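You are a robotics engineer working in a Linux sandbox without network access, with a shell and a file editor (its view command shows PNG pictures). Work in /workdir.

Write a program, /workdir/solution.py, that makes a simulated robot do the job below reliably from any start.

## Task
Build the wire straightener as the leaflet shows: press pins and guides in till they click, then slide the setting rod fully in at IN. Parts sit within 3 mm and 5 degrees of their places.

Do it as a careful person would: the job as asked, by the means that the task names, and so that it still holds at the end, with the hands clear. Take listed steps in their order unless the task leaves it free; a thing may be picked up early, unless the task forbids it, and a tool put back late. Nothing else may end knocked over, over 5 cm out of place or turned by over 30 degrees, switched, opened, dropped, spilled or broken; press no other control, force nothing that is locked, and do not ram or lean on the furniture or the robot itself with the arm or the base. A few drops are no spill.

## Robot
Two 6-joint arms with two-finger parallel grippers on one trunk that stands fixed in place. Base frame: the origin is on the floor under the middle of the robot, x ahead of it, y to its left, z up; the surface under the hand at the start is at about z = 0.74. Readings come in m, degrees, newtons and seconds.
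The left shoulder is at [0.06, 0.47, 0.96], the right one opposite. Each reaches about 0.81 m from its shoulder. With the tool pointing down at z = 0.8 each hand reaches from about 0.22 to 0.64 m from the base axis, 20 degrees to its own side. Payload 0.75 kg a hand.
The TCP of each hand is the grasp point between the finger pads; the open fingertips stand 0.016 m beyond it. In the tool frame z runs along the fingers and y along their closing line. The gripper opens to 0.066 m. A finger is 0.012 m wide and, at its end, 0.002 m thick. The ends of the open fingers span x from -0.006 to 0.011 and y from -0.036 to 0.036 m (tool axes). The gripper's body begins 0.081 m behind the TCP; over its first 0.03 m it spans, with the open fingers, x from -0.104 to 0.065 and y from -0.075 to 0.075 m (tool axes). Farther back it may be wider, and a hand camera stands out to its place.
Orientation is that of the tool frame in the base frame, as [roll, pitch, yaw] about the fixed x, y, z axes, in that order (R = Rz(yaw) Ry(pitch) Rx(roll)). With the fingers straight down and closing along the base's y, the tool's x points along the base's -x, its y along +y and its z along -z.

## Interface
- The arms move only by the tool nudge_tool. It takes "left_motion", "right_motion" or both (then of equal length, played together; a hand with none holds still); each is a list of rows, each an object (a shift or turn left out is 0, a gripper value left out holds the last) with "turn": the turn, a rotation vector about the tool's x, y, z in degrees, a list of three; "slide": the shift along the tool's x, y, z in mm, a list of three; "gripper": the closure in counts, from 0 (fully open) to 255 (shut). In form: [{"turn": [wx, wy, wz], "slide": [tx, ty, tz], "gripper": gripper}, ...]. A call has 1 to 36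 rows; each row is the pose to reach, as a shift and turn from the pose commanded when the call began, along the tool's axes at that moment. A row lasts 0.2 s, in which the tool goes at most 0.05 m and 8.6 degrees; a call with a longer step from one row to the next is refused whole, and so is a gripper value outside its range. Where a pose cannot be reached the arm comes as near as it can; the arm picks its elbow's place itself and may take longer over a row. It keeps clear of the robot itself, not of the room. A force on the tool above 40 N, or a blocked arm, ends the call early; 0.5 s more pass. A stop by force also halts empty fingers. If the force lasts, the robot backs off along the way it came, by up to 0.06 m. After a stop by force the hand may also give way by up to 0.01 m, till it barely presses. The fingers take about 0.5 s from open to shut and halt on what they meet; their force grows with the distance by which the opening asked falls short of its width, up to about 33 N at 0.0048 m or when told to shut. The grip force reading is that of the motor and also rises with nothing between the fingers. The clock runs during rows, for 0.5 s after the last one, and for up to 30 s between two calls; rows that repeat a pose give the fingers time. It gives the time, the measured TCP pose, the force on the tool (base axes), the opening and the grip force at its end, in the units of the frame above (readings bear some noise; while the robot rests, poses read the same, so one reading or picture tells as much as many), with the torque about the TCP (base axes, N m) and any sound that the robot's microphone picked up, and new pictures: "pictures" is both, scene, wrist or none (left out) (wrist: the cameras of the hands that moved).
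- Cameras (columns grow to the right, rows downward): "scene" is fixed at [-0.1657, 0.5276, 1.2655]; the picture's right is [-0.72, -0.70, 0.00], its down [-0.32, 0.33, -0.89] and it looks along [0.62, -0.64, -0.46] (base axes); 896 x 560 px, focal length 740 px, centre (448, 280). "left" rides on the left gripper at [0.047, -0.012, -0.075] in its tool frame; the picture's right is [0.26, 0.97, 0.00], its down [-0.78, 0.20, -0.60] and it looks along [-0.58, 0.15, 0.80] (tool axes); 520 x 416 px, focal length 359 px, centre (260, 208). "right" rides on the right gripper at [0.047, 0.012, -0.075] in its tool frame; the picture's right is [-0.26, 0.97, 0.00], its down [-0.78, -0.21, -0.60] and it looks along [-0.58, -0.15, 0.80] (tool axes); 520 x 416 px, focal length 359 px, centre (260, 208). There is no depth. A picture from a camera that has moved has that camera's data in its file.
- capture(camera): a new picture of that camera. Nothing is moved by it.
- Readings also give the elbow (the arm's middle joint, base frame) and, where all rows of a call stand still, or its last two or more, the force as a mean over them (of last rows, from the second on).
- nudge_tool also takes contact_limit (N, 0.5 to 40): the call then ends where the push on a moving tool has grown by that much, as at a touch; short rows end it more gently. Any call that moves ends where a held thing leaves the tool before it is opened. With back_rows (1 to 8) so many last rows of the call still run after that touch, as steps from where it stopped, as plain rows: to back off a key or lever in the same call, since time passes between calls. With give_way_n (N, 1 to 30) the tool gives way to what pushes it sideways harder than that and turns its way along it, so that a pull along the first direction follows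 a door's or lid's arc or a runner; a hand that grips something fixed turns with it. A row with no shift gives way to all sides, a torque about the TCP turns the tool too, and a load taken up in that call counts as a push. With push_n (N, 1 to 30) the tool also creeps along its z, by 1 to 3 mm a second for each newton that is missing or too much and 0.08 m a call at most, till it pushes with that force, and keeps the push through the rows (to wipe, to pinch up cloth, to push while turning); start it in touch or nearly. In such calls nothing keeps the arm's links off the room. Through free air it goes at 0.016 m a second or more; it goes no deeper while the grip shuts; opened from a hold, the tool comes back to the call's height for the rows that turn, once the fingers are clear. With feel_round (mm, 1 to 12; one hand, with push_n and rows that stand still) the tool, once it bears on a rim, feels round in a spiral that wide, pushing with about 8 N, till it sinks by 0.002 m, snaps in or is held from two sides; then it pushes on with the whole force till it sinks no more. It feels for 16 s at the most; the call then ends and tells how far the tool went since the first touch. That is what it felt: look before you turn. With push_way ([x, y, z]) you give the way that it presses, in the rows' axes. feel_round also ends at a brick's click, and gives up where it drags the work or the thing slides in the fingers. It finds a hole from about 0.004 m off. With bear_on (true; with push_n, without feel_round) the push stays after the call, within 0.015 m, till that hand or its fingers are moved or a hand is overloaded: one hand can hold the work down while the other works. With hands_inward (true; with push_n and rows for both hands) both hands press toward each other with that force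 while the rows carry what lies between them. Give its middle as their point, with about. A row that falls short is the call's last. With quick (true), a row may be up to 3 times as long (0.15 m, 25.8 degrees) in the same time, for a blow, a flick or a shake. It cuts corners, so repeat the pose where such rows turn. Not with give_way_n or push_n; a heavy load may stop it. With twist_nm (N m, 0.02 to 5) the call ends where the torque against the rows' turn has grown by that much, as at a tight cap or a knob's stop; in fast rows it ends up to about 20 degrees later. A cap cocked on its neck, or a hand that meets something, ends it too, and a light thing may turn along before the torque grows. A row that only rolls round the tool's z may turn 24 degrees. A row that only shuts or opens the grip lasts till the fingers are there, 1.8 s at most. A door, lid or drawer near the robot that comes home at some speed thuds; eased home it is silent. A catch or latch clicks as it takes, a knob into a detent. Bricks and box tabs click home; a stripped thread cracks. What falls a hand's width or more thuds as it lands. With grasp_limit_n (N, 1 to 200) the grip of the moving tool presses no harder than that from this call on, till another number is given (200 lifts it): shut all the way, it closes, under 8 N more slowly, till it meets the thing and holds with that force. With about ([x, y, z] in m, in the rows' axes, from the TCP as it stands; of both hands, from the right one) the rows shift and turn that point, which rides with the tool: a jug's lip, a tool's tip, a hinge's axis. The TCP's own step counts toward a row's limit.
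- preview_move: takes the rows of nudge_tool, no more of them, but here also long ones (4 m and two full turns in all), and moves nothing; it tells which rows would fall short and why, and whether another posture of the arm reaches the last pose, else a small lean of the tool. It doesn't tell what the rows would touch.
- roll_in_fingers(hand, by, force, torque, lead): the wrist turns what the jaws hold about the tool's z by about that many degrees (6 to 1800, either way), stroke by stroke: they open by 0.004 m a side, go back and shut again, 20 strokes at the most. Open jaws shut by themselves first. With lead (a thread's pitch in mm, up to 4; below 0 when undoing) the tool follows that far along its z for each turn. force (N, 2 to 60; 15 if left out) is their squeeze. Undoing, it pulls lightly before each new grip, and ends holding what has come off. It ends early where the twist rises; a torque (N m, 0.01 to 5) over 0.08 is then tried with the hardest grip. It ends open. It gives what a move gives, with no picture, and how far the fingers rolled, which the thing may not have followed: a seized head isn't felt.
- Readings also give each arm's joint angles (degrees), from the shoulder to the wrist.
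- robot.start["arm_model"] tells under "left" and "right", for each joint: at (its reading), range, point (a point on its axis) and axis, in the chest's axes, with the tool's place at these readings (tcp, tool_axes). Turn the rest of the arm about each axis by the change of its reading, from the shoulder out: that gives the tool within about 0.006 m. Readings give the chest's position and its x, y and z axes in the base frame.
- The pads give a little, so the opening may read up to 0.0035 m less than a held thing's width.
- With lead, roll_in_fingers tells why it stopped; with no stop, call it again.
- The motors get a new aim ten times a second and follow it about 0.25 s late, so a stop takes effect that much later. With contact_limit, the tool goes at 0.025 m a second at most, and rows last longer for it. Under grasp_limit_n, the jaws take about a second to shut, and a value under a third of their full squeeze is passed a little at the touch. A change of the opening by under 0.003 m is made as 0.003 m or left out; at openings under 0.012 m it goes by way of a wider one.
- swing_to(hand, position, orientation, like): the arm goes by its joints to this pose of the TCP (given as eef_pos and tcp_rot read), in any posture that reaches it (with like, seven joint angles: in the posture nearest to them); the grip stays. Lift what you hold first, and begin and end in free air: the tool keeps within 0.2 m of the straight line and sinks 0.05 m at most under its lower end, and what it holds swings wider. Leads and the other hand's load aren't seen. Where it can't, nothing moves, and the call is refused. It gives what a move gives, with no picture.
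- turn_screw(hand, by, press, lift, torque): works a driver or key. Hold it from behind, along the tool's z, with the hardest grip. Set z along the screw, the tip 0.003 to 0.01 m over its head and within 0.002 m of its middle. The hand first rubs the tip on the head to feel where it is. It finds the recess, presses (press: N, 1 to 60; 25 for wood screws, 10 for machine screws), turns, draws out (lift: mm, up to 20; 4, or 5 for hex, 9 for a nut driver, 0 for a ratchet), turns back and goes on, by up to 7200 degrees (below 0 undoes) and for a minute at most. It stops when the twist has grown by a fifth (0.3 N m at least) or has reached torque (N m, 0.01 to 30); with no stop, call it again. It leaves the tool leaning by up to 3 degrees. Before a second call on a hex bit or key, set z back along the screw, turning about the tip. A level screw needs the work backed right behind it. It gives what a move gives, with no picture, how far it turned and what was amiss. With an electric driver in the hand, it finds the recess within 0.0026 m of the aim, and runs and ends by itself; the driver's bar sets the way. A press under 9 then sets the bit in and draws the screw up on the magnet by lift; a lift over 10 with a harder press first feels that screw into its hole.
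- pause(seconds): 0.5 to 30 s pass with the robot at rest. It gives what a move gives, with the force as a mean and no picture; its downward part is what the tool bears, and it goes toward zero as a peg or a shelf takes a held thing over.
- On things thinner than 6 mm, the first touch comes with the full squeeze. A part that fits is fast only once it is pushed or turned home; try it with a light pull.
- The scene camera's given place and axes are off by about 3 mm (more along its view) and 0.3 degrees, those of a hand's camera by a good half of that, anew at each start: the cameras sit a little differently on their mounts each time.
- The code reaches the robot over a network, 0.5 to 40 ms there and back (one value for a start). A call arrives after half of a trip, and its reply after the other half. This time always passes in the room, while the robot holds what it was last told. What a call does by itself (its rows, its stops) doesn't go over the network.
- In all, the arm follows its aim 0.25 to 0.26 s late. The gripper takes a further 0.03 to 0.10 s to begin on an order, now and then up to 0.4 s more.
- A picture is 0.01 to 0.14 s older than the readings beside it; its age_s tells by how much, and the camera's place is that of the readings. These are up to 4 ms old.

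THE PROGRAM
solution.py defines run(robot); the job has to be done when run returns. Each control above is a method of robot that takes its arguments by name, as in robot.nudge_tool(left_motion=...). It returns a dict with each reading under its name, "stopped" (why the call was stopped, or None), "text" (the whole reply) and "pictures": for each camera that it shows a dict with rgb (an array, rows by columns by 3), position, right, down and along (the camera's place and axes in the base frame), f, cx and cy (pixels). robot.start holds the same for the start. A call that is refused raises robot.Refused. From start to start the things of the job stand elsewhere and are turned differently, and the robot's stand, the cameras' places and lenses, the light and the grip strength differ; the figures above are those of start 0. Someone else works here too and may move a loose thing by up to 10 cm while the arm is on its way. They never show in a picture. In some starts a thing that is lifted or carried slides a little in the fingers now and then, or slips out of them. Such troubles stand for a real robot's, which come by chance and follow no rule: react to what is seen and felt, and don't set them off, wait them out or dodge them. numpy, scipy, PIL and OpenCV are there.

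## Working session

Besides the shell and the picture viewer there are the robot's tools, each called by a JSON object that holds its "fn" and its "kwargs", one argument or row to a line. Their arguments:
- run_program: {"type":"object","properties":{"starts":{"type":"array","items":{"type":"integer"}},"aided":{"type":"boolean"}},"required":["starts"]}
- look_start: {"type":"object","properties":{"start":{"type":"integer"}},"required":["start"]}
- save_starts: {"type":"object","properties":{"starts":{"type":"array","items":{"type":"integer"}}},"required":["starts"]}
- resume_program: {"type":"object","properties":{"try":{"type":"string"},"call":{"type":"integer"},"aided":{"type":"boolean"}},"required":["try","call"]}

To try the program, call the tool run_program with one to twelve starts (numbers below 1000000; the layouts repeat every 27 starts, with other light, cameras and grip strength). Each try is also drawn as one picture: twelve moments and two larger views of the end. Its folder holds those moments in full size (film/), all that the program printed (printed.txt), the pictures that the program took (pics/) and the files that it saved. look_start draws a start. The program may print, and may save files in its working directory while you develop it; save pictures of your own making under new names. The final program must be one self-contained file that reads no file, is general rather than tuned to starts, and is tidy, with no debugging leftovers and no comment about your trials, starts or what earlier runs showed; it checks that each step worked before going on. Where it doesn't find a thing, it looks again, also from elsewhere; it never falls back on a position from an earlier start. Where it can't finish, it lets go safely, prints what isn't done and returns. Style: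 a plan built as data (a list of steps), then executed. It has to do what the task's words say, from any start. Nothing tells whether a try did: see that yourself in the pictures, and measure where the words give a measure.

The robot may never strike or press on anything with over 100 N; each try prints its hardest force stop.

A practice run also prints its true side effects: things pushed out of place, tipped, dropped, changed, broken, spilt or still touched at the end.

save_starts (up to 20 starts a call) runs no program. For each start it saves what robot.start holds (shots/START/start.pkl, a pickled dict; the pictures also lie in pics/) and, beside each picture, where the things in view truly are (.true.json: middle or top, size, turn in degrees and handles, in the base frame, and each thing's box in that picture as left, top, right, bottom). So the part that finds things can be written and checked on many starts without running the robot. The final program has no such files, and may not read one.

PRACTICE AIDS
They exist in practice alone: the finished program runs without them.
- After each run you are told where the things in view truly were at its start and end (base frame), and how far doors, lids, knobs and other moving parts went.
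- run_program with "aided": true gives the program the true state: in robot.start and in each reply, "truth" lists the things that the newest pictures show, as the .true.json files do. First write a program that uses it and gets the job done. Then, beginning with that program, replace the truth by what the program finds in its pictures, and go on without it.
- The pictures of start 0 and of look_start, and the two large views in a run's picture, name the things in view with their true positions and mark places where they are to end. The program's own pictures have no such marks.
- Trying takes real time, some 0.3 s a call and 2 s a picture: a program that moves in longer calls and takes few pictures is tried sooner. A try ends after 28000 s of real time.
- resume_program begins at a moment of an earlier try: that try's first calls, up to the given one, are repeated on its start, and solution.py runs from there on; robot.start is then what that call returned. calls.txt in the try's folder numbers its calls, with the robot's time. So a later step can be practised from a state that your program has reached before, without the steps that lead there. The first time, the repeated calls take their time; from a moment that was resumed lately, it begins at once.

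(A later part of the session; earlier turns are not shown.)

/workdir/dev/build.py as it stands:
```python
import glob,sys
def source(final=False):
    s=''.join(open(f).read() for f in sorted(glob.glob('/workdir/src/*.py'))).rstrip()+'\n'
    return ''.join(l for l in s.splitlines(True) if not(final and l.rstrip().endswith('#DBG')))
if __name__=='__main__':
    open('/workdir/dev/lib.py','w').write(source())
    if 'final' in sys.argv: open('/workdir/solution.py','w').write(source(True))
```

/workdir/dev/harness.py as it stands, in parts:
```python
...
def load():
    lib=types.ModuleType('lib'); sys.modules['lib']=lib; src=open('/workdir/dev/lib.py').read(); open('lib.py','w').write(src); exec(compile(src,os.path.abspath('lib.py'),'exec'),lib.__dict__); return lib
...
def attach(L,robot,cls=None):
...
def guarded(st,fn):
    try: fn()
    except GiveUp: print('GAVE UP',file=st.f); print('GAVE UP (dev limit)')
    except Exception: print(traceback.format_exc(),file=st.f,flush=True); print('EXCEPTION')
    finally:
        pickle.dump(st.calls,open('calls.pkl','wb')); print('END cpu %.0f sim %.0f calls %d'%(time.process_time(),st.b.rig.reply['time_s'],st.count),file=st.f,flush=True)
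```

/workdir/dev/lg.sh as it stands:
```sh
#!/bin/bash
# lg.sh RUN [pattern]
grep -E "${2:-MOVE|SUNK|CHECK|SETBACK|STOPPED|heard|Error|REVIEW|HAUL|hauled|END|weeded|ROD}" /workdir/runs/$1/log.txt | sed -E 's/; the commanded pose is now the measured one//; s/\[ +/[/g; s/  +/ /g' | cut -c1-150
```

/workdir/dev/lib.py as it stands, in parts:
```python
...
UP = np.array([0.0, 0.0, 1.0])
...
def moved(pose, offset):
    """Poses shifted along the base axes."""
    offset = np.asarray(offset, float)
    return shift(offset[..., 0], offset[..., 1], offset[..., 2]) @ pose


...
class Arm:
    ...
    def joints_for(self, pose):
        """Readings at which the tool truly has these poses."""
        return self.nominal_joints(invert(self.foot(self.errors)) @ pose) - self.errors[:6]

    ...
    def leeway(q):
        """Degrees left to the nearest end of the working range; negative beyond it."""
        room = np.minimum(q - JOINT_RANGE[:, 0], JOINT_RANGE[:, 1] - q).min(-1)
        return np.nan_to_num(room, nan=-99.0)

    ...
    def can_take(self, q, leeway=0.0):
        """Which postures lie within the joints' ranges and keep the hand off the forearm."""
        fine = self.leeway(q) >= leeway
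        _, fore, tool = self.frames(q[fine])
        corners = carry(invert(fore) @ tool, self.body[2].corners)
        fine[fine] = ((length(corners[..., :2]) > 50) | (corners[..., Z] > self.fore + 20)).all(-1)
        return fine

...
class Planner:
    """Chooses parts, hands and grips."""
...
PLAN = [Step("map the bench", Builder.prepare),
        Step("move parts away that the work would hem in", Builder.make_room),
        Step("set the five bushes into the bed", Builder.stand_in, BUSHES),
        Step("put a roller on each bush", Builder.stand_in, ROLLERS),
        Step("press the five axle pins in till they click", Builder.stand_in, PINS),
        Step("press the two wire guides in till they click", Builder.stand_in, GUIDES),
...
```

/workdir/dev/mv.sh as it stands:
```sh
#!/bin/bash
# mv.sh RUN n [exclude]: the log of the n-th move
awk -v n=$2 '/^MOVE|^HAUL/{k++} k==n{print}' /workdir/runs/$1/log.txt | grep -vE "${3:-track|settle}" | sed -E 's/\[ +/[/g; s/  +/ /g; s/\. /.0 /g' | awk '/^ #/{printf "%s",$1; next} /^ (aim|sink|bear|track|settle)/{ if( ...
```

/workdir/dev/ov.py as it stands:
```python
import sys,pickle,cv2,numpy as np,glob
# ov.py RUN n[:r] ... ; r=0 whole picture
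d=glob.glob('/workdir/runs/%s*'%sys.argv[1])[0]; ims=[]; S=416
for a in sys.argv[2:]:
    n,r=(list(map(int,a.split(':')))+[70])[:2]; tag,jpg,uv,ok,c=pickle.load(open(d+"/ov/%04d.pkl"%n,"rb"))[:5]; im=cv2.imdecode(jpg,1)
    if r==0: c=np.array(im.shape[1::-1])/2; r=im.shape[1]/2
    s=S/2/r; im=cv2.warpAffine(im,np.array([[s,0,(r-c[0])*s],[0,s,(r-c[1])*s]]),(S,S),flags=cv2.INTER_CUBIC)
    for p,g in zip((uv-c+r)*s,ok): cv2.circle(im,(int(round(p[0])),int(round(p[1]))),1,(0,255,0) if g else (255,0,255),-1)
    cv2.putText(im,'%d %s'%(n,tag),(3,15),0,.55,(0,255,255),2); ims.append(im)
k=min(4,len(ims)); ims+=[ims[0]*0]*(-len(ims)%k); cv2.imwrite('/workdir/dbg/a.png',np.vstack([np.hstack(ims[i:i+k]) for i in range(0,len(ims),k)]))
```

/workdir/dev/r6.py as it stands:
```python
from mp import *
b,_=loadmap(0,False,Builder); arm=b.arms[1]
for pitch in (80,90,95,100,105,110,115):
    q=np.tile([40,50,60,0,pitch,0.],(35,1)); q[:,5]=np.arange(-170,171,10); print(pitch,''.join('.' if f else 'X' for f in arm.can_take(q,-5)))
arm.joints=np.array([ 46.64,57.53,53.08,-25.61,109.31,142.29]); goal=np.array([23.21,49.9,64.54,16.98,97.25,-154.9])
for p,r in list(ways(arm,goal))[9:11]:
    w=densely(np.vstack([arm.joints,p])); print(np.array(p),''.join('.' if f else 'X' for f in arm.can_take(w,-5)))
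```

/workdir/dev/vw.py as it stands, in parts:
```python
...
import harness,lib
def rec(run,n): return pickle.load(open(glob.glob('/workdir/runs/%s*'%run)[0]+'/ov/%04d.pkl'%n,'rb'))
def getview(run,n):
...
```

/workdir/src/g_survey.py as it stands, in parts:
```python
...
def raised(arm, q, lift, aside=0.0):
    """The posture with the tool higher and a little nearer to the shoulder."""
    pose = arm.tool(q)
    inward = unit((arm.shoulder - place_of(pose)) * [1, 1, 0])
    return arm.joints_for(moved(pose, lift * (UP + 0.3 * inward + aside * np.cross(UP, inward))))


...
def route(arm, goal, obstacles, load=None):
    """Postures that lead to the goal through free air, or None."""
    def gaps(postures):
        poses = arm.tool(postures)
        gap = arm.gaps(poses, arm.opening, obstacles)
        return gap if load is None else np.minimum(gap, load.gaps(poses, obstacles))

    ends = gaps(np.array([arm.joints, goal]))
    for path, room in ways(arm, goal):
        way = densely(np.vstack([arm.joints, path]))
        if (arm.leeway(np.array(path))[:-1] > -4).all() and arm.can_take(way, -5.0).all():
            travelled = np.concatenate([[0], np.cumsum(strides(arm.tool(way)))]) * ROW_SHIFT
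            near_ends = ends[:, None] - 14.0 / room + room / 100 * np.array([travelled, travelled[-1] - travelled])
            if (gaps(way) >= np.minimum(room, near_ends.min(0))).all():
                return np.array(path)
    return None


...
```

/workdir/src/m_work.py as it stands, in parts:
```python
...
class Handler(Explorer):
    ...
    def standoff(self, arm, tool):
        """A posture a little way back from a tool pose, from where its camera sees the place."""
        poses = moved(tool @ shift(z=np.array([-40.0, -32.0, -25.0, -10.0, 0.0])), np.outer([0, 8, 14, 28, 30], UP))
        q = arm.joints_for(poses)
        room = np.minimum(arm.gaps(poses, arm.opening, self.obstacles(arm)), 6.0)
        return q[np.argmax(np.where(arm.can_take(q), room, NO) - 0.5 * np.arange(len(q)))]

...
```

```bash
cd /workdir; python - <<'E'
def sub(f,a,b):
    s=open(f).read(); assert s.count(a)==1,(f,a,s.count(a)); open(f,'w').write(s.replace(a,b))
f='src/g_survey.py'
sub(f,'''    return arm.joints_for(moved(pose, lift * (UP + 0.3 * inward + aside * np.cross(UP, inward))))
''','''    higher = arm.joints_for(moved(pose, lift * (UP + 0.3 * inward + aside * np.cross(UP, inward))))
    higher[4] = min(higher[4], max(q[4], 95.0))   # bent further, the hand may meet the forearm
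    return higher
''')
sub(f,'''        if (arm.leeway(np.array(path))[:-1] > -4).all() and arm.can_take(way, -5.0).all():
''','''        if (arm.leeway(np.array(path))[:-1] > -4).all() and arm.can_take(way[8:], -5.0).all():
''')
sub('src/m_work.py',"np.array([-40.0, -32.0, -25.0, -10.0, 0.0])), np.outer([0, 8, 14, 28, 30], UP))","np.array([-40, -32, -25, -10, 0, 0])), np.outer([0, 8, 14, 28, 30, 20], UP))")
E
python dev/build.py; cd dev; python r6.py | tail -5 | grep -o "]].*"; cat sol_whole.py; cat ../solution.py
```

```text
]] XXXXXXXXXXXXXX...............................................
]] XXXXXXXXXXXXX....................................
import sys; sys.path.insert(0,'/workdir/dev')
import harness
def run(robot):
    L=harness.load(); st=harness.attach(L,robot); L.Builder=lambda robot:st.b
    harness.guarded(st,lambda:L.run(robot))
import sys; sys.path.insert(0,'/workdir/dev')
import harness
def run(robot):
    L=harness.load(); st=harness.attach(L,robot); L.Builder=lambda robot:st.b
    harness.guarded(st,lambda:L.run(robot))
```

```bash
cd /workdir; python - <<'E'
def sub(f,a,b):
    s=open(f).read(); assert s.count(a)==1,(f,a,s.count(a)); open(f,'w').write(s.replace(a,b))
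f='src/g_survey.py'
sub(f,'''        if (arm.leeway(np.array(path))[:-1] > -4).all() and arm.can_take(way[8:], -5.0).all():
''','''        fine = arm.can_take(way, -5.0)
        if (arm.leeway(np.array(path))[:-1] > -4).all() and fine[fine.argmax():].all():
''')
E
python dev/build.py; cat > dev/sol_rod.py <<'E'
import sys; sys.path.insert(0,'/workdir/dev')
import harness
def run(robot):
    L=harness.load(); st=harness.attach(L,robot); L.Builder=lambda robot:st.b
    del L.PLAN[2:5]; st.most=3; L.Planner.awkward=lambda *a:False
    harness.guarded(st,lambda:L.run(robot))
E
cp dev/sol_rod.py solution.py
```

```text
(no output)
```

{"fn": "run_program", "kwargs": {
  "starts": [2,13,6,25]
}}

```text
start 2: the program ran to its end; ended at 430 s after 261 calls; force stops 0; side effects: none; picture: runs/018_start2/film.png
truly, at the start (base frame, m): orange straightener bed middle [0.49, -0.055, 0.751], turned -90.0 degrees; long bronze bush middle [0.281, 0.032, 0.75], turned -20.0 degrees; white grooved roller middle [0.569, 0.22, 0.747], turned -98.0 degrees; long bronze bush middle [0.281, 0.235, 0.75], turned -69.0 degrees; white grooved roller middle [0.337, 0.166, 0.763], turned 159.0 degrees; long bronze bush middle [0.608, 0.048, 0.75], turned -91.0 degrees; white grooved roller middle [0.482, 0.162, 0.763], turned -165.0 degrees; long bronze bush middle [0.338, 0.232, 0.75], turned 32.0 degrees; white grooved roller middle [0.273, 0.183, 0.755], turned 68.0 degrees; long bronze bush middle [0.403, -0.129, 0.75], turned -2.0 degrees; white grooved roller middle [0.565, 0.029, 0.747], turned -91.0 degrees; red-handled setting rod middle [0.351, -0.052, 0.77], turned 178.0 degrees; steel axle pin middle [0.283, -0.154, 0.749], turned 64.0 degrees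; steel axle pin middle [0.317, -0.344, 0.749], turned 98.0 degrees; steel axle pin middle [0.394, -0.212, 0.764], turned 53.0 degrees; steel axle pin middle [0.382, -0.353, 0.749], turned -43.0 degrees
truly, at the end (base frame, m): orange straightener bed middle [0.49, -0.055, 0.751], turned -90.0 degrees; long bronze bush middle [0.281, 0.032, 0.75], turned -20.0 degrees; white grooved roller middle [0.569, 0.22, 0.747], turned -98.0 degrees; long bronze bush middle [0.281, 0.235, 0.75], turned -69.0 degrees; white grooved roller middle [0.337, 0.166, 0.763], turned 159.0 degrees; long bronze bush middle [0.608, 0.048, 0.75], turned -91.0 degrees; white grooved roller middle [0.482, 0.162, 0.763], turned -165.0 degrees; long bronze bush middle [0.338, 0.232, 0.75], turned 32.0 degrees; white grooved roller middle [0.273, 0.183, 0.755], turned 68.0 degrees; white grooved roller middle [0.565, 0.029, 0.747], turned -91.0 degrees; red-handled setting rod middle [0.35, -0.052, 0.77], turned 178.0 degrees; steel axle pin middle [0.382, -0.353, 0.749], turned -43.0 degrees; steel axle pin middle [0.421, -0.172, 0.749], turned -169.0 degrees; brass wire guide middle [0.49, -0.134, 0.765], turned -90.0 degrees; brass wire guide middle [0.49, 0.024, 0.765], turned 90.0 degrees; blue kit board middle [0.44, 0.135, 0.748], turned -90.0 degrees
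GAVE UP (dev limit)

start 13: the program ran to its end; ended at 568 s after 241 calls; force stops 0; side effects: none; picture: runs/018_start13/film.png
truly, at the start (base frame, m): orange straightener bed middle [0.496, -0.001, 0.751], turned -85.0 degrees; long bronze bush middle [0.271, 0.289, 0.75], turned -106.0 degrees; white grooved roller middle [0.32, 0.27, 0.747], turned -167.0 degrees; long bronze bush middle [0.452, 0.208, 0.766], turned 25.0 degrees; white grooved roller middle [0.619, 0.238, 0.747], turned -173.0 degrees; long bronze bush middle [0.283, -0.081, 0.75], turned 144.0 degrees; white grooved roller middle [0.554, 0.162, 0.763], turned -10.0 degrees; long bronze bush middle [0.376, 0.084, 0.75], turned 82.0 degrees; white grooved roller middle [0.271, 0.028, 0.747], turned -131.0 degrees; long bronze bush middle [0.266, 0.108, 0.75], turned 157.0 degrees; white grooved roller middle [0.565, 0.268, 0.757], turned -1.0 degrees; red-handled setting rod middle [0.344, -0.007, 0.77], turned -180.0 degrees; steel axle pin middle [0.332, -0.162, 0.764], turned 158.0 degrees; steel axle pin middle [0.311, -0.302, 0.749], turned -122.0 degrees; steel axle pin middle [0.394, -0.162, 0.764], turned 53.0 degrees; steel axle pin middle [0.45, -0.31, 0.749], turned -5.0 degrees
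truly, at the end (base frame, m): orange straightener bed middle [0.496, -0.001, 0.751], turned -85.0 degrees; long bronze bush middle [0.271, 0.289, 0.75], turned -106.0 degrees; white grooved roller middle [0.32, 0.27, 0.747], turned -167.0 degrees; long bronze bush middle [0.452, 0.208, 0.766], turned 25.0 degrees; white grooved roller middle [0.619, 0.238, 0.747], turned -173.0 degrees; long bronze bush middle [0.283, -0.081, 0.75], turned 144.0 degrees; white grooved roller middle [0.554, 0.162, 0.763], turned -10.0 degrees; long bronze bush middle [0.376, 0.084, 0.75], turned 82.0 degrees; white grooved roller middle [0.271, 0.028, 0.747], turned -131.0 degrees; long bronze bush middle [0.266, 0.108, 0.75], turned 157.0 degrees; white grooved roller middle [0.565, 0.268, 0.757], turned -1.0 degrees; red-handled setting rod middle [0.344, -0.007, 0.77], turned -180.0 degrees; steel axle pin middle [0.311, -0.302, 0.749], turned -122.0 degrees; steel axle pin middle [0.45, -0.31, 0.749], turned -5.0 degrees; steel axle pin middle [0.456, -0.162, 0.764], turned -120.0 degrees; brass wire guide middle [0.49, 0.068, 0.768], turned 91.0 degrees
GAVE UP (dev limit)

start 6: the program ran to its end; ended at 405 s after 230 calls; force stops 0; side effects: none; picture: runs/018_start6/film.png
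truly, at the start (base frame, m): orange straightener bed middle [0.54, 0.045, 0.751], turned -90.0 degrees; long bronze bush middle [0.412, 0.329, 0.75], turned -137.0 degrees; white grooved roller middle [0.56, 0.244, 0.763], turned -8.0 degrees; long bronze bush middle [0.481, 0.105, 0.75], turned -25.0 degrees; white grooved roller middle [0.63, 0.12, 0.747], turned 105.0 degrees; long bronze bush middle [0.428, 0.142, 0.75], turned -141.0 degrees; white grooved roller middle [0.634, 0.206, 0.763], turned -149.0 degrees; long bronze bush middle [0.542, 0.33, 0.748], turned 9.0 degrees; white grooved roller middle [0.503, 0.181, 0.763], turned 115.0 degrees; long bronze bush middle [0.349, 0.33, 0.75], turned -172.0 degrees; white grooved roller middle [0.634, 0.326, 0.747], turned 19.0 degrees; red-handled setting rod middle [0.394, 0.043, 0.77], turned 180.0 degrees; steel axle pin middle [0.317, -0.011, 0.749], turned 28.0 degrees; steel axle pin middle [0.336, -0.14, 0.749], turned -83.0 degrees; steel axle pin middle [0.483, -0.135, 0.764], turned 43.0 degrees; steel axle pin middle [0.471, -0.2, 0.764], turned -85.0 degrees
truly, at the end (base frame, m): orange straightener bed middle [0.54, 0.045, 0.751], turned -90.0 degrees; long bronze bush middle [0.412, 0.329, 0.75], turned -137.0 degrees; white grooved roller middle [0.56, 0.244, 0.763], turned -8.0 degrees; long bronze bush middle [0.481, 0.105, 0.75], turned -25.0 degrees; white grooved roller middle [0.63, 0.12, 0.747], turned 105.0 degrees; long bronze bush middle [0.418, 0.212, 0.766], turned -132.0 degrees; white grooved roller middle [0.634, 0.206, 0.763], turned -149.0 degrees; long bronze bush middle [0.542, 0.33, 0.748], turned 9.0 degrees; white grooved roller middle [0.503, 0.181, 0.763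], turned 115.0 degrees; long bronze bush middle [0.349, 0.33, 0.75], turned -172.0 degrees; white grooved roller middle [0.634, 0.326, 0.747], turned 19.0 degrees; red-handled setting rod middle [0.394, 0.043, 0.77], turned 180.0 degrees; steel axle pin middle [0.317, -0.011, 0.749], turned 28.0 degrees; steel axle pin middle [0.336, -0.14, 0.749], turned -83.0 degrees; steel axle pin middle [0.471, -0.2, 0.764], turned -85.0 degrees; steel axle pin middle [0.477, -0.034, 0.749], turned -8.0 degrees
GAVE UP (dev limit)

start 25: the program ran to its end; ended at 378 s after 232 calls; force stops 0; side effects: straightener rod is still touched; picture: runs/018_start25/film.png
truly, at the start (base frame, m): orange straightener bed middle [0.551, 0.039, 0.751], turned -80.0 degrees; long bronze bush middle [0.314, 0.097, 0.75], turned 81.0 degrees; white grooved roller middle [0.348, 0.151, 0.755], turned -120.0 degrees; long bronze bush middle [0.466, 0.165, 0.766], turned -164.0 degrees; white grooved roller middle [0.652, 0.112, 0.747], turned 3.0 degrees; long bronze bush middle [0.499, -0.114, 0.75], turned 2.0 degrees; white grooved roller middle [0.311, 0.319, 0.747], turned -69.0 degrees; long bronze bush middle [0.63, -0.047, 0.75], turned 68.0 degrees; white grooved roller middle [0.342, 0.242, 0.757], turned 121.0 degrees; long bronze bush middle [0.685, 0.311, 0.75], turned -125.0 degrees; white grooved roller middle [0.436, 0.227, 0.763], turned -28.0 degrees; red-handled setting rod middle [0.394, 0.043, 0.77], turned 180.0 degrees; steel axle pin middle [0.32, -0.06, 0.749], turned 119.0 degrees; steel axle pin middle [0.328, -0.19, 0.749], turned -99.0 degrees; steel axle pin middle [0.475, -0.156, 0.764], turned 46.0 degrees; steel axle pin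 middle [0.467, -0.221, 0.764], turned -82.0 degrees
truly, at the end (base frame, m): orange straightener bed middle [0.551, 0.039, 0.751], turned -80.0 degrees; long bronze bush middle [0.314, 0.097, 0.75], turned 81.0 degrees; white grooved roller middle [0.348, 0.151, 0.755], turned -120.0 degrees; long bronze bush middle [0.466, 0.165, 0.766], turned -164.0 degrees; white grooved roller middle [0.652, 0.112, 0.747], turned 3.0 degrees; long bronze bush middle [0.499, -0.114, 0.75], turned 2.0 degrees; white grooved roller middle [0.311, 0.319, 0.747], turned -69.0 degrees; long bronze bush middle [0.63, -0.047, 0.75], turned 68.0 degrees; white grooved roller middle [0.342, 0.242, 0.757], turned 121.0 degrees; long bronze bush middle [0.685, 0.311, 0.75], turned -125.0 degrees; white grooved roller middle [0.436, 0.227, 0.763], turned -28.0 degrees; red-handled setting rod middle [0.513, 0.261, 0.812], turned -165.0 degrees; steel axle pin middle [0.32, -0.06, 0.749], turned 119.0 degrees; steel axle pin middle [0.328, -0.19, 0.749], turned -99.0 degrees; steel axle pin middle [0.46, -0.028, 0.749], turned 122.0 degrees; brass wire guide middle [0.538, 0.117, 0.765], turned 100.0 degrees
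GAVE UP (dev limit)
```

```bash
cd /workdir; sed -i 's/MOVE|SUNK|CHECK/MOVE|SUNK|PRESSED|LANDED|ASTRAY|GAVE|CHECK/' dev/lg.sh; for r in 2 13 6 25; do echo "== $r"; dev/lg.sh 018_start$r | awk '/^MOVE|^SETB/{printf "\n"} {printf "%s |",$0}' | cut -c1-700; done
```

```text
== 2

MOVE guide right [485.3 -292.8 762. ] final worth 10.1 tilt 30 t 73 | LANDED guide [1. -0.2 0.6] tilt 50 | LANDED guide [1.3 -0.2 6.3] tilt 63 | LANDED guide [0.5 -0.6 -0.2] tilt 53 | SUNK 0.8 of 6.5 | LANDED guide [0.1 1.5 -2.7] tilt 53 | SUNK 3.2 of 6.5 | LANDED guide [0. 1.5 -4.6] tilt 53 | SUNK 6.4 of 6.5 | CHECK guide [0.9 0.3 1.1] 0.74 120 2 | [heard: snap] | PRESSED -0.2 of 0.9 1 |
MOVE guide right [566.3 -196.4 748.9] [333.4 -245.4 764.8] worth 16.5 tilt 1 t 249 |
MOVE guide right [333.5 -245. 764.5] final worth 14.9 tilt 34 t 282 | LANDED guide [-1.2 -0.1 -3.1] tilt 62 | SUNK 6.2 of 6.5 | CHECK guide [1.2 0.3 1. ] 0.75 102 2 | [heard: snap] | PRESSED 0.5 of 1.2 1 |
SETBACK Setback no grip takes a rod to its seat |REVIEW missing [0, 0, 0, 0, 0] bed [491.1 -54.9 762. ] -90.10 |
SETBACK Setback no grip takes a rod to its seat |REVIEW missing [0, 0, 0, 0, 0] bed [491.4 -55.3 762. ] -89.98 |
SETBACK Setback no grip takes a rod to its seat |REVIEW missing [0, 0, 0, 0, 0] bed [491.2 -55.3 762. ] -90.05 |
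SETBACK Setback no grip takes a rod to its seat |GAVE UP |END cpu 72 sim 430 calls 261 |
== 13

MOVE guide right [585.1 -143.2 745.9] final worth 10.8 tilt 35 t 64 | LANDED guide [-0.1 -0.5 -0.3] tilt 52 | SUNK 1.0 of 6.5 | LANDED guide [-0.1 0.6 -1.7] tilt 52 | SUNK 9.4 of 6.5 | CHECK guide [1. 0.4 1.1] 0.80 120 2 | [heard: snap] | PRESSED 1.1 of 1.0 1 |
MOVE guide right [536.1 -282.5 745.9] [419.3 -69.7 746. ] worth 16.5 tilt 1 t 181 |
MOVE guide left [418. -69.6 745.7] final worth 10.3 tilt 33 t 216 | LANDED guide [0. 2.1 -3.2] tilt 55 | SUNK 8.5 of 6.5 | CHECK guide [9.3 1. 0.9] 0.46 168 2 |
SETBACK Missing [486.2 81. 774.3] | CHECK guide [3.2 1.5 3. ] 0.38 270 3 | ASTRAY [6.2 5.4 10.5] 0.37 195 |REVIEW missing [0, 0, 1, 0, 0] bed [493.3 4.2 762. ] -84.64 |REVIEW missing [0, 0, 1, 0, 0] bed [493.3 4.2 762. ] -84.64 |
SETBACK Missing [493.3 4.2 762. ] | CHECK guide [-5.3 1.1 179. ] 0.44 120 3 |REVIEW missing [0, 0, 1, 0, 0] bed [493.6 4.4 762. ] -84.61 |REVIEW missing [0, 0, 1, 0, 0] bed [493.6 4.4 762. ] -84.61 |
SETBACK Missing [493.6 4.4 762. ] | CHECK guide [-5.3 1. 178.1] 0.42 127 3 |REVIEW missing [0, 0, 1, 0, 0] bed [493.5 4.3 762. ] -84.61 |REVIEW missing [0, 0, 1, 0, 0] bed [493.5 4.3 762. ] -84.61 |
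SETBACK Missing [493.5 4.3 762. ] |GAVE UP |END cpu 144 sim 568 calls 241 |
== 6

MOVE guide right [607.3 -157.3 768.9] [460.9 19.7 753.2] worth 21.3 tilt 30 t 61 |
MOVE guide left [461.6 19.4 753.1] final worth 19.2 tilt 10 t 118 | [STOPPED stopped in row 5 (left hand): the held thing left the tool] |
SETBACK Setback stopped in row 5 (left hand): the held thing left the tool | CHECK guide [4.1 1.2 177.3] 0.23 185 3 |REVIEW missing [0, 0, 0, 0, 0] bed [542.3 43.7 762. ] -89.96 |
MOVE guide right [557.7 -243.1 761.7] final worth 10.2 tilt 30 t 159 | LANDED guide [4.8 2.2 3. ] tilt 52 | LANDED guide [0.8 1.6 -5.3] tilt 56 | SUNK 12.3 of 6.5 | [heard: snap] |
MOVE guide left [446.9 36.5 748.3] [380.9 239.7 764.8] worth 19.3 tilt 15 t 238 |
MOVE guide left [382.4 240.8 764.2] final worth 14.2 tilt 54 t 273 | LANDED guide [0.1 -0.4 -2.9] tilt 35 | SUNK 6.3 of 6.5 | CHECK guide [-0.6 0.6 3.1] 0.65 99 2 | [heard: snap] | PRESSED -0.0 of -0.0 1 |
MOVE bush left [430.2 140.5 750. ] [420.9 209.7 766. ] worth 12.2 tilt 5 t 333 |
SETBACK Setback no grip takes a rod to its seat |REVIEW missing [0, 0, 0, 0, 0] bed [542.3 43.5 762. ] -89.99 |
SETBACK Setback no grip takes a rod to its seat |REVIEW missing [0, 0, 0, 0, 0] bed [542.2 43.4 762. ] -89.89 |
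SETBACK Setback no grip takes a rod to its seat |GAVE UP |END cpu 77 sim 405 calls 230 |
== 25

MOVE guide right [641.3 -206. 748.8] [413.5 -182.1 764.8] worth 17.4 tilt 16 t 62 |
MOVE guide right [414.2 -182.8 765. ] final worth 15.0 tilt 55 t 117 | LANDED guide [-1.3 -0.7 -4.2] tilt 35 | SUNK 9.0 of 6.5 | CHECK guide [0.7 0.5 2.6] 0.70 100 2 | [heard: snap] | PRESSED -0.3 of 0.7 1 |
MOVE guide right [502.2 -225. 761.8] [343.5 -122.1 746. ] worth 16.3 tilt 2 t 177 |
MOVE guide right [342.3 -124.9 744.6] [343.5 -122.1 746. ] worth 15.8 tilt 1 t 209 |
MOVE guide right [344.9 -123.3 744.7] [343.5 -122.1 746. ] worth 15.8 tilt 2 t 235 |
MOVE guide right [344.5 -123.6 744.7] [343.5 -122.1 746. ] worth 16.0 tilt 1 t 260 |
MOVE guide left [344.2 -123.8 745.2] final worth 9.4 tilt 33 t 286 | LANDED guide [-0.5 -0.3 -2.3] tilt 54 | SUNK 6.6 of 6.5 | CHECK guide [1.2 0.5 1.1] 0.72 158 2 | [heard: snap] | PRESSED 1.0 of 1.2 1 |
MOVE rod left [395.4 131.4 769.5] final worth 18.9 tilt 18 t 357 |
SETBACK Setback the bed is not where it was |
SETBACK Setback there is no place to put the rod down |
SETBACK Setback there is no place to put the rod down |
SETBACK Setback there is no place to put the rod down |GAVE UP |END cpu 66 sim 378 calls 232 |
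```

```bash
cd /workdir; dev/mv.sh 018_start2 1 "track|settle|sink" 300 | head -70; dev/mv.sh 018_start25 8 "track|settle|sink" 300 | head -30
```

```text
MOVE guide right [485.3 -292.8 762.0 ] final worth 10.1 tilt 30 t 73 
 refit guide [-0.4 -0.4 -0.9] 0.78 84 #1
 gripped 17.2 of 17.6 from 33.6 [0.1 0.1 -0.9] 
 gauge [-0.3 -0.5 1.0 -0.4 0.0 0.1] 0.93 0.82 59 #2
 gauge [2.3 0.7 -5.3 1.3 -10.8 -0.1] 0.59 0.68 66 #3
 bed [-1.2 0.5 0.0 -0.1 0.2 0.1] 0.76 142 #4
 post across 0.96 shown 1.00 at 180 room 44 of 270 
 aim [-0.8 1.0 ] -7.6 0.4
 gauge [-0.0 -0.0 -0.0 0.2 -0.3 -0.3] 0.68 0.71 66 #5
 bed [1.1 0.6 0.1 0.0 0.3 -0.6] 0.75 94 #6
 side [-1.0 2.7 -2.6] 0.51 79 #7
 bed [-0.1 -1.3 -0.3 -0.2 -0.1 0.3] 0.84 109 #8
 ENTRY [-3.7 -1.3 -7.7] [-3.4 -3.7 -5.0 ] [-3.6 -4.7 -6.5] 
 aim [-1.5 -3.8] -6.5 0.7 | [0.5 0.9] -2.7 0.2 | [0.9 0.9] -3.0 0.3 | [0.8 0.4] -3.4 0.4 | [-1.4 0.5] -3.9 0.5 | [-1.2 -0.4] -5.1 0.8 | [0.3 -0.1] -4.5 0.2
 LANDED guide [1.0 -0.2 0.6] tilt 50 
 gauge [-0.2 -0.6 5.1 -0.2 12.8 1.2] 0.59 0.74 59 #9
 bed [-0.1 0.1 0.5 -0.0 0.4 0.1] 0.68 101 #10
 side [-1.0 -0.5 1.0 ] 0.58 67 #11
 bed [0.0 -1.3 -0.4 -0.1 -0.2 0.3] 0.87 109 #12
 ENTRY [-1.1 4.3 0.9] [-1.0 4.3 -0.1] [-1.0 4.8 0.7] 
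 aim [0.5 0.7] -6.0 0.5
 gauge [-0.0 0.0 0.0 0.1 -0.1 0.2] 0.66 0.73 59 #13
 bed [0.1 -0.1 0.7 0.1 0.6 0.1] 0.70 101 #14
 side [-1.2 -0.2 0.9] 0.70 76 #15
 bed [0.0 -1.3 -0.3 -0.1 -0.1 0.2] 0.86 107 #16
 ENTRY [-1.8 -0.9 -3.5] [-1.7 -1.1 -4.4] [-1.8 -0.5 -3.6] 
 aim [-0.6 -0.0 ] -3.6 16.1 | [-0.3 -0.0 ] -38.1 0.4
 LANDED guide [1.3 -0.2 6.3] tilt 63 
 gauge [0.4 -0.1 -0.9 0.7 -9.0 -0.2] 0.61 0.74 66 #17
 bed [-0.7 -0.1 0.5 0.2 0.3 -0.0 ] 0.75 137 #18
 side [-1.4 -0.5 -0.4] 0.63 76 #19
 bed [0.8 -1.1 -0.3 -0.1 -0.1 0.2] 0.86 109 #20
 ENTRY [-1.6 -1.9 -7.0 ] [-1.1 -2.0 -6.7] [-1.4 -2.1 -6.9] 
 aim [-0.2 1.0 ] -5.4 0.2
 gauge [0.5 0.2 -1.1 0.1 0.0 -0.2] 0.72 0.72 59 #21
 bed [0.6 -0.1 0.2 0.1 0.3 -0.1] 0.73 86 #22
 side [-1.2 0.9 -0.5] 0.62 77 #23
 bed [0.1 -1.0 -0.3 -0.1 -0.1 0.2] 0.87 107 #24
 ENTRY [-2.8 -1.8 -3.8] [-2.2 -2.5 -3.2] [-2.5 -2.6 -3.4] 
 aim [-1.4 -2.1] -3.4 5.2 | [-1.0 1.2] -13.3 0.6 | [0.2 0.1] -13.6 0.6
 LANDED guide [0.5 -0.6 -0.2] tilt 53 
 gauge [-0.1 0.0 0.3 0.2 0.1 -0.3] 0.78 0.72 59 #25
 bed [-1.6 0.2 -0.1 0.1 -0.0 0.0 ] 0.72 82 #26
 side [-1.0 1.2 0.5] 0.64 71 #27
 bed [1.7 -0.9 -0.4 -0.2 -0.1 0.3] 0.86 109 #28
 ENTRY [-0.7 2.8 0.1] [-0.0 0.3 -0.5] [-0.5 1.2 0.6] 
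 bear 2 [0.9 -0.4 -0.5] [-7.9, -3.4, 11.0] | 5 [0.9 -0.3 -0.7] [-2.3, -0.7, 16.1] | 8 [0.7 -0.2 -0.8] [5.0, 3.9, 15.2]
 SUNK 0.8 of 6.5 
 aim [0.9 -0.2] -5.1 0.4
 gauge [-0.1 -0.1 0.0 -0.0 -0.2 0.2] 0.71 0.72 59 #29
 bed [1.4 0.1 0.2 0.0 0.3 -0.0 ] 0.72 103 #30
 side [-1.3 -0.3 -0.7] 0.60 78 #31
 bed [0.3 -1.1 -0.4 -0.1 -0.1 0.1] 0.87 109 #32
 ENTRY [-0.9 -0.8 -5.7] [-0.5 -0.4 -5.0 ] [-0.6 -0.8 -5.7] 
 aim [1.3 -0.1] -5.7 0.8 | [-1.0 1.1] -6.0 0.8 | [-1.5 0.6] -6.1 1.1 | [0.3 0.2] -6.5 0.6
 LANDED guide [0.1 1.5 -2.7] tilt 53 
 bear 2 [0.3 1.5 -2.9] [-6.5, -2.0, 11.2] | 5 [0.3 1.3 -3.1] [-0.9, 2.6, 12.8] | 8 [0.4 1.1 -3.2] [2.0, 4.9, 15.4]
 SUNK 3.2 of 6.5 
 aim [0.5 0.3] -4.6 0.5
 gauge [-0.6 0.1 0.8 -0.1 -0.5 0.4] 0.66 0.67 59 #33
 bed [0.3 -0.2 0.1 0.0 0.3 -0.0 ] 0.74 99 #34
 side [-1.0 -0.4 0.2] 0.61 74 #35
 bed [0.1 -1.1 -0.2 -0.2 -0.0 0.2] 0.86 109 #36
 ENTRY [-1.2 -1.6 -4.7] [-1.1 -0.9 -4.7] [-1.1 -1.0 -4.9] 
 aim [0.6 -0.3] -4.9 0.3 | [-1.5 0.3] -4.9 0.4 | [0.3 1.0 ] -4.2 0.4 | [0.1 0.6] -4.9 0.4
 LANDED guide [0.0 1.5 -4.6] tilt 53 
 bear 2 [0.1 1.7 -5.8] [-4.3, -1.5, 8.5] | 2 [0.2 1.7 -5.8] [-3.9, -1.8, 8.1] | 5 [0.2 1.5 -6.0 ] [-1.1, 1.9, 11.8] | 8 [0.4 0.5 -6.4] [5.9, 6.1, 13.1]
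 SUNK 6.4 of 6.5 
 bed [-0.9 -0.3 0.3 0.1 0.4 0.1] 0.81 187 #37

MOVE rod left [395.4 131.4 769.5] final worth 18.9 tilt 18 t 357 
 refit rod [-0.1 -0.4 0.6] 0.78 110 #47
 gripped 11.4 of 13.0 from 33.0 [0.8 0.3 -0.3] 
 gauge [-0.4 0.1 0.3 0.1 1.4 0.4] 0.72 0.72 36 #48
 gauge [-0.2 0.4 0.2 -0.2 0.0 -0.6] 0.68 0.73 36 #49
 post across 1.00 shown 1.00 at 230 room 33 of 116 
 bed [0.0 0.0 0.0 0.0 0.0 0.] 0.00 0 #50
SETBACK Setback the bed is not where it was 
 gauge [-0.2 -0.1 0.5 0.1 0.1 0.3] 0.72 0.71 35 #51
SETBACK Setback there is no place to put the rod down 
SETBACK Setback there is no place to put the rod down 
SETBACK Setback there is no place to put the rod down 
GAVE UP 
END cpu 66 sim 378 calls 232 
```

```bash
cd /workdir; python dev/ov.py 018_start2 2:110 3:110 9:110 21:110 7:50 15:50 23:50 35:50; cp dbg/a.png dbg/b.png; python dev/ov.py 018_start25 48:0 49:0 50:0 51:0
```

```text
(no output)
```

View /workdir/dbg/b.png

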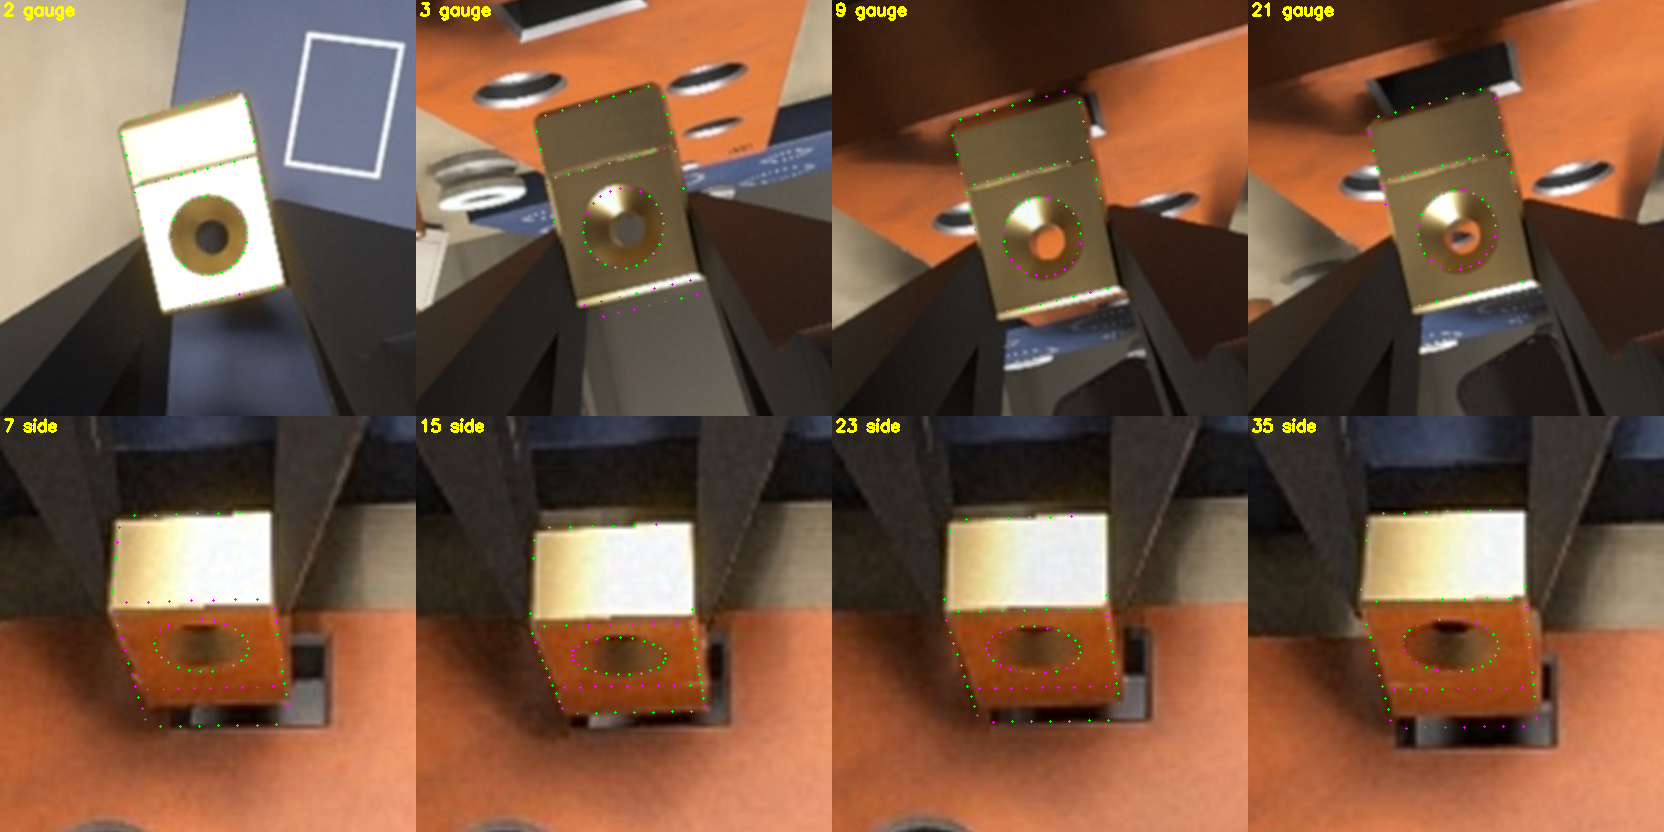

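View /workdir/dbg/a.png

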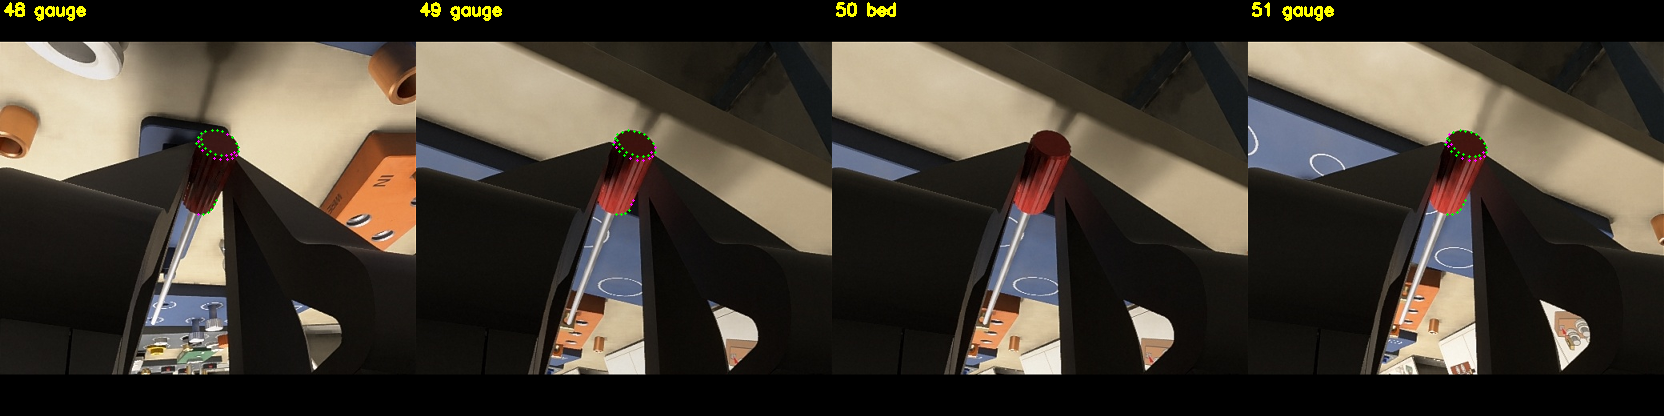

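```bash
cd /workdir; cat > dev/zo.py <<'E'
import sys,pickle,cv2,numpy as np,glob
# zo.py RUN:n:r ... plain zooms
ims=[]; S=520
for a in sys.argv[1:]:
    run,n,r=a.split(':'); r=int(r); d=glob.glob('/workdir/runs/%s*'%run)[0]; tag,jpg,uv,ok,c=pickle.load(open(d+"/ov/%04d.pkl"%int(n),"rb"))[:5]; im=cv2.imdecode(jpg,1)
    s=S/2/r; im=cv2.warpAffine(im,np.array([[s,0,(r-c[0])*s],[0,s,(r-c[1])*s]]),(S,S),flags=cv2.INTER_CUBIC); cv2.putText(im,a,(3,15),0,.55,(0,255,255),2); ims.append(im)
k=min(3,len(ims)); ims+=[ims[0]*0]*(-len(ims)%k); cv2.imwrite('/workdir/dbg/a.png',np.vstack([np.hstack(ims[i:i+k]) for i in range(0,len(ims),k)]))
E
grep -A1 -E "gauge|refit" runs/018_start6/log.txt | grep -v "^--" | paste - - | sed -E 's/ +/ /g' | cut -c1-100 | head -20;  grep -A1 -E "gauge|refit" runs/018_start25/log.txt | grep -v "^--" | paste - - | sed -E 's/ +/ /g' | cut -c1-100 | head -12; python dev/zo.py 018_start2:9:80 018_start6:1:45 018_start6:2:80 018_start25:2:80 018_start25:3:80 018_start25:7:80
```

```text
 refit guide [-0.5 -1.6 0.4] 0.80 84	 #1 c27
 gauge [-0.5 0.4 1.4 -0.5 0.5 -0. ] 0.75 0.79 68	 #2 c34
 gauge [-0.1 -0.3 0.1 -0.8 -0.5 0.3] 0.66 0.73 68	 #3 c35
 refit guide [-0.4 -0.1 -0.1] 0.73 84	 #4 c45
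 refit guide [ 0.6 0.4 -0.3] 0.79 58	 #5 c48
 refit guide [ 0. 0.2 -1.1] 0.88 79	 #12 c66
 gauge [ 1.4 -0.2 -0.2 0.5 0.2 -1.1] 0.92 0.93 57	 #13 c72
 gauge [ 1. 0.4 -3.6 0.8 -8.7 -0.2] 0.65 0.73 59	 #14 c73
 gauge [ 0.1 0. -0.2 0.2 0. -0. ] 0.64 0.71 68	 #16 c85
 gauge [ 0.1 -0.5 2.2 0.6 3.9 1.5] 0.60 0.69 59	 #19 c97
 gauge [-0.3 -0.1 0.8 0.1 0.1 0.1] 0.69 0.74 59	 #22 c102
 refit guide [-0.1 -0.1 -0.6] 0.87 53	 #26 c130
 gauge [-0.9 -0.1 0.1 -0.2 0. -0.5] 0.89 0.88 34	 #27 c140
 gauge [-0.2 0.1 0.7 -0.1 0.2 -0.3] 0.79 0.81 34	 #28 c141
 refit guide [ 1.5 1.2 -0.6] 0.87 53	 #29 c151
 refit guide [1.9 0.6 0.3] 0.70 58	 #30 c153
 gauge [-1. -0.4 2.7 -0.1 -0.1 -0.2] 0.85 0.62 14	 #31 c161
 gauge [-0.9 0.1 1. 0. 0. 0.1] 0.96 0.93 12	 #32 c162
 gauge [ 0.3 0.6 -0.5 0.1 0. 0.1] 0.83 0.83 12	 #34 c167
 refit bush [-0.1 -0.2 0. ] 0.73 86	 #43 c200
 refit guide [0. 0.8 0.2] 0.67 86	 #1 c27
 gauge [-1.2 -0. 1.6 0.4 -0. 0.1] 0.66 0.67 76	 #2 c33
 gauge [ 0.5 0.3 -1. 0.1 -0.1 0. ] 0.74 0.75 76	 #3 c34
 refit guide [-0.3 -0.2 0.2] 0.76 96	 #4 c44
 refit guide [ 0.5 -0.1 -0.4] 0.89 58	 #5 c46
 gauge [-1.1 0.4 1. 0. -0. 0.2] 0.97 1.00 13	 #6 c52
 gauge [-1.1 0.1 1.3 -0. -0. 0.1] 0.89 0.92 10	 #7 c53
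 gauge [-0. 0. 0.1 0. -0. -0.1] 0.89 0.92 11	 #9 c57
 refit guide [-0. 0.3 -0.5] 0.78 82	 #18 c88
 gauge [-0.4 0.4 0.2 -0.2 -0.5 0.5] 0.76 0.78 69	 #19 c94
 gauge [-0.2 -0.2 0.5 0.1 0.1 0.1] 0.73 0.73 69	 #20 c95
 refit guide [-0.1 -0.3 -1.4] 0.85 84	 #21 c105
```

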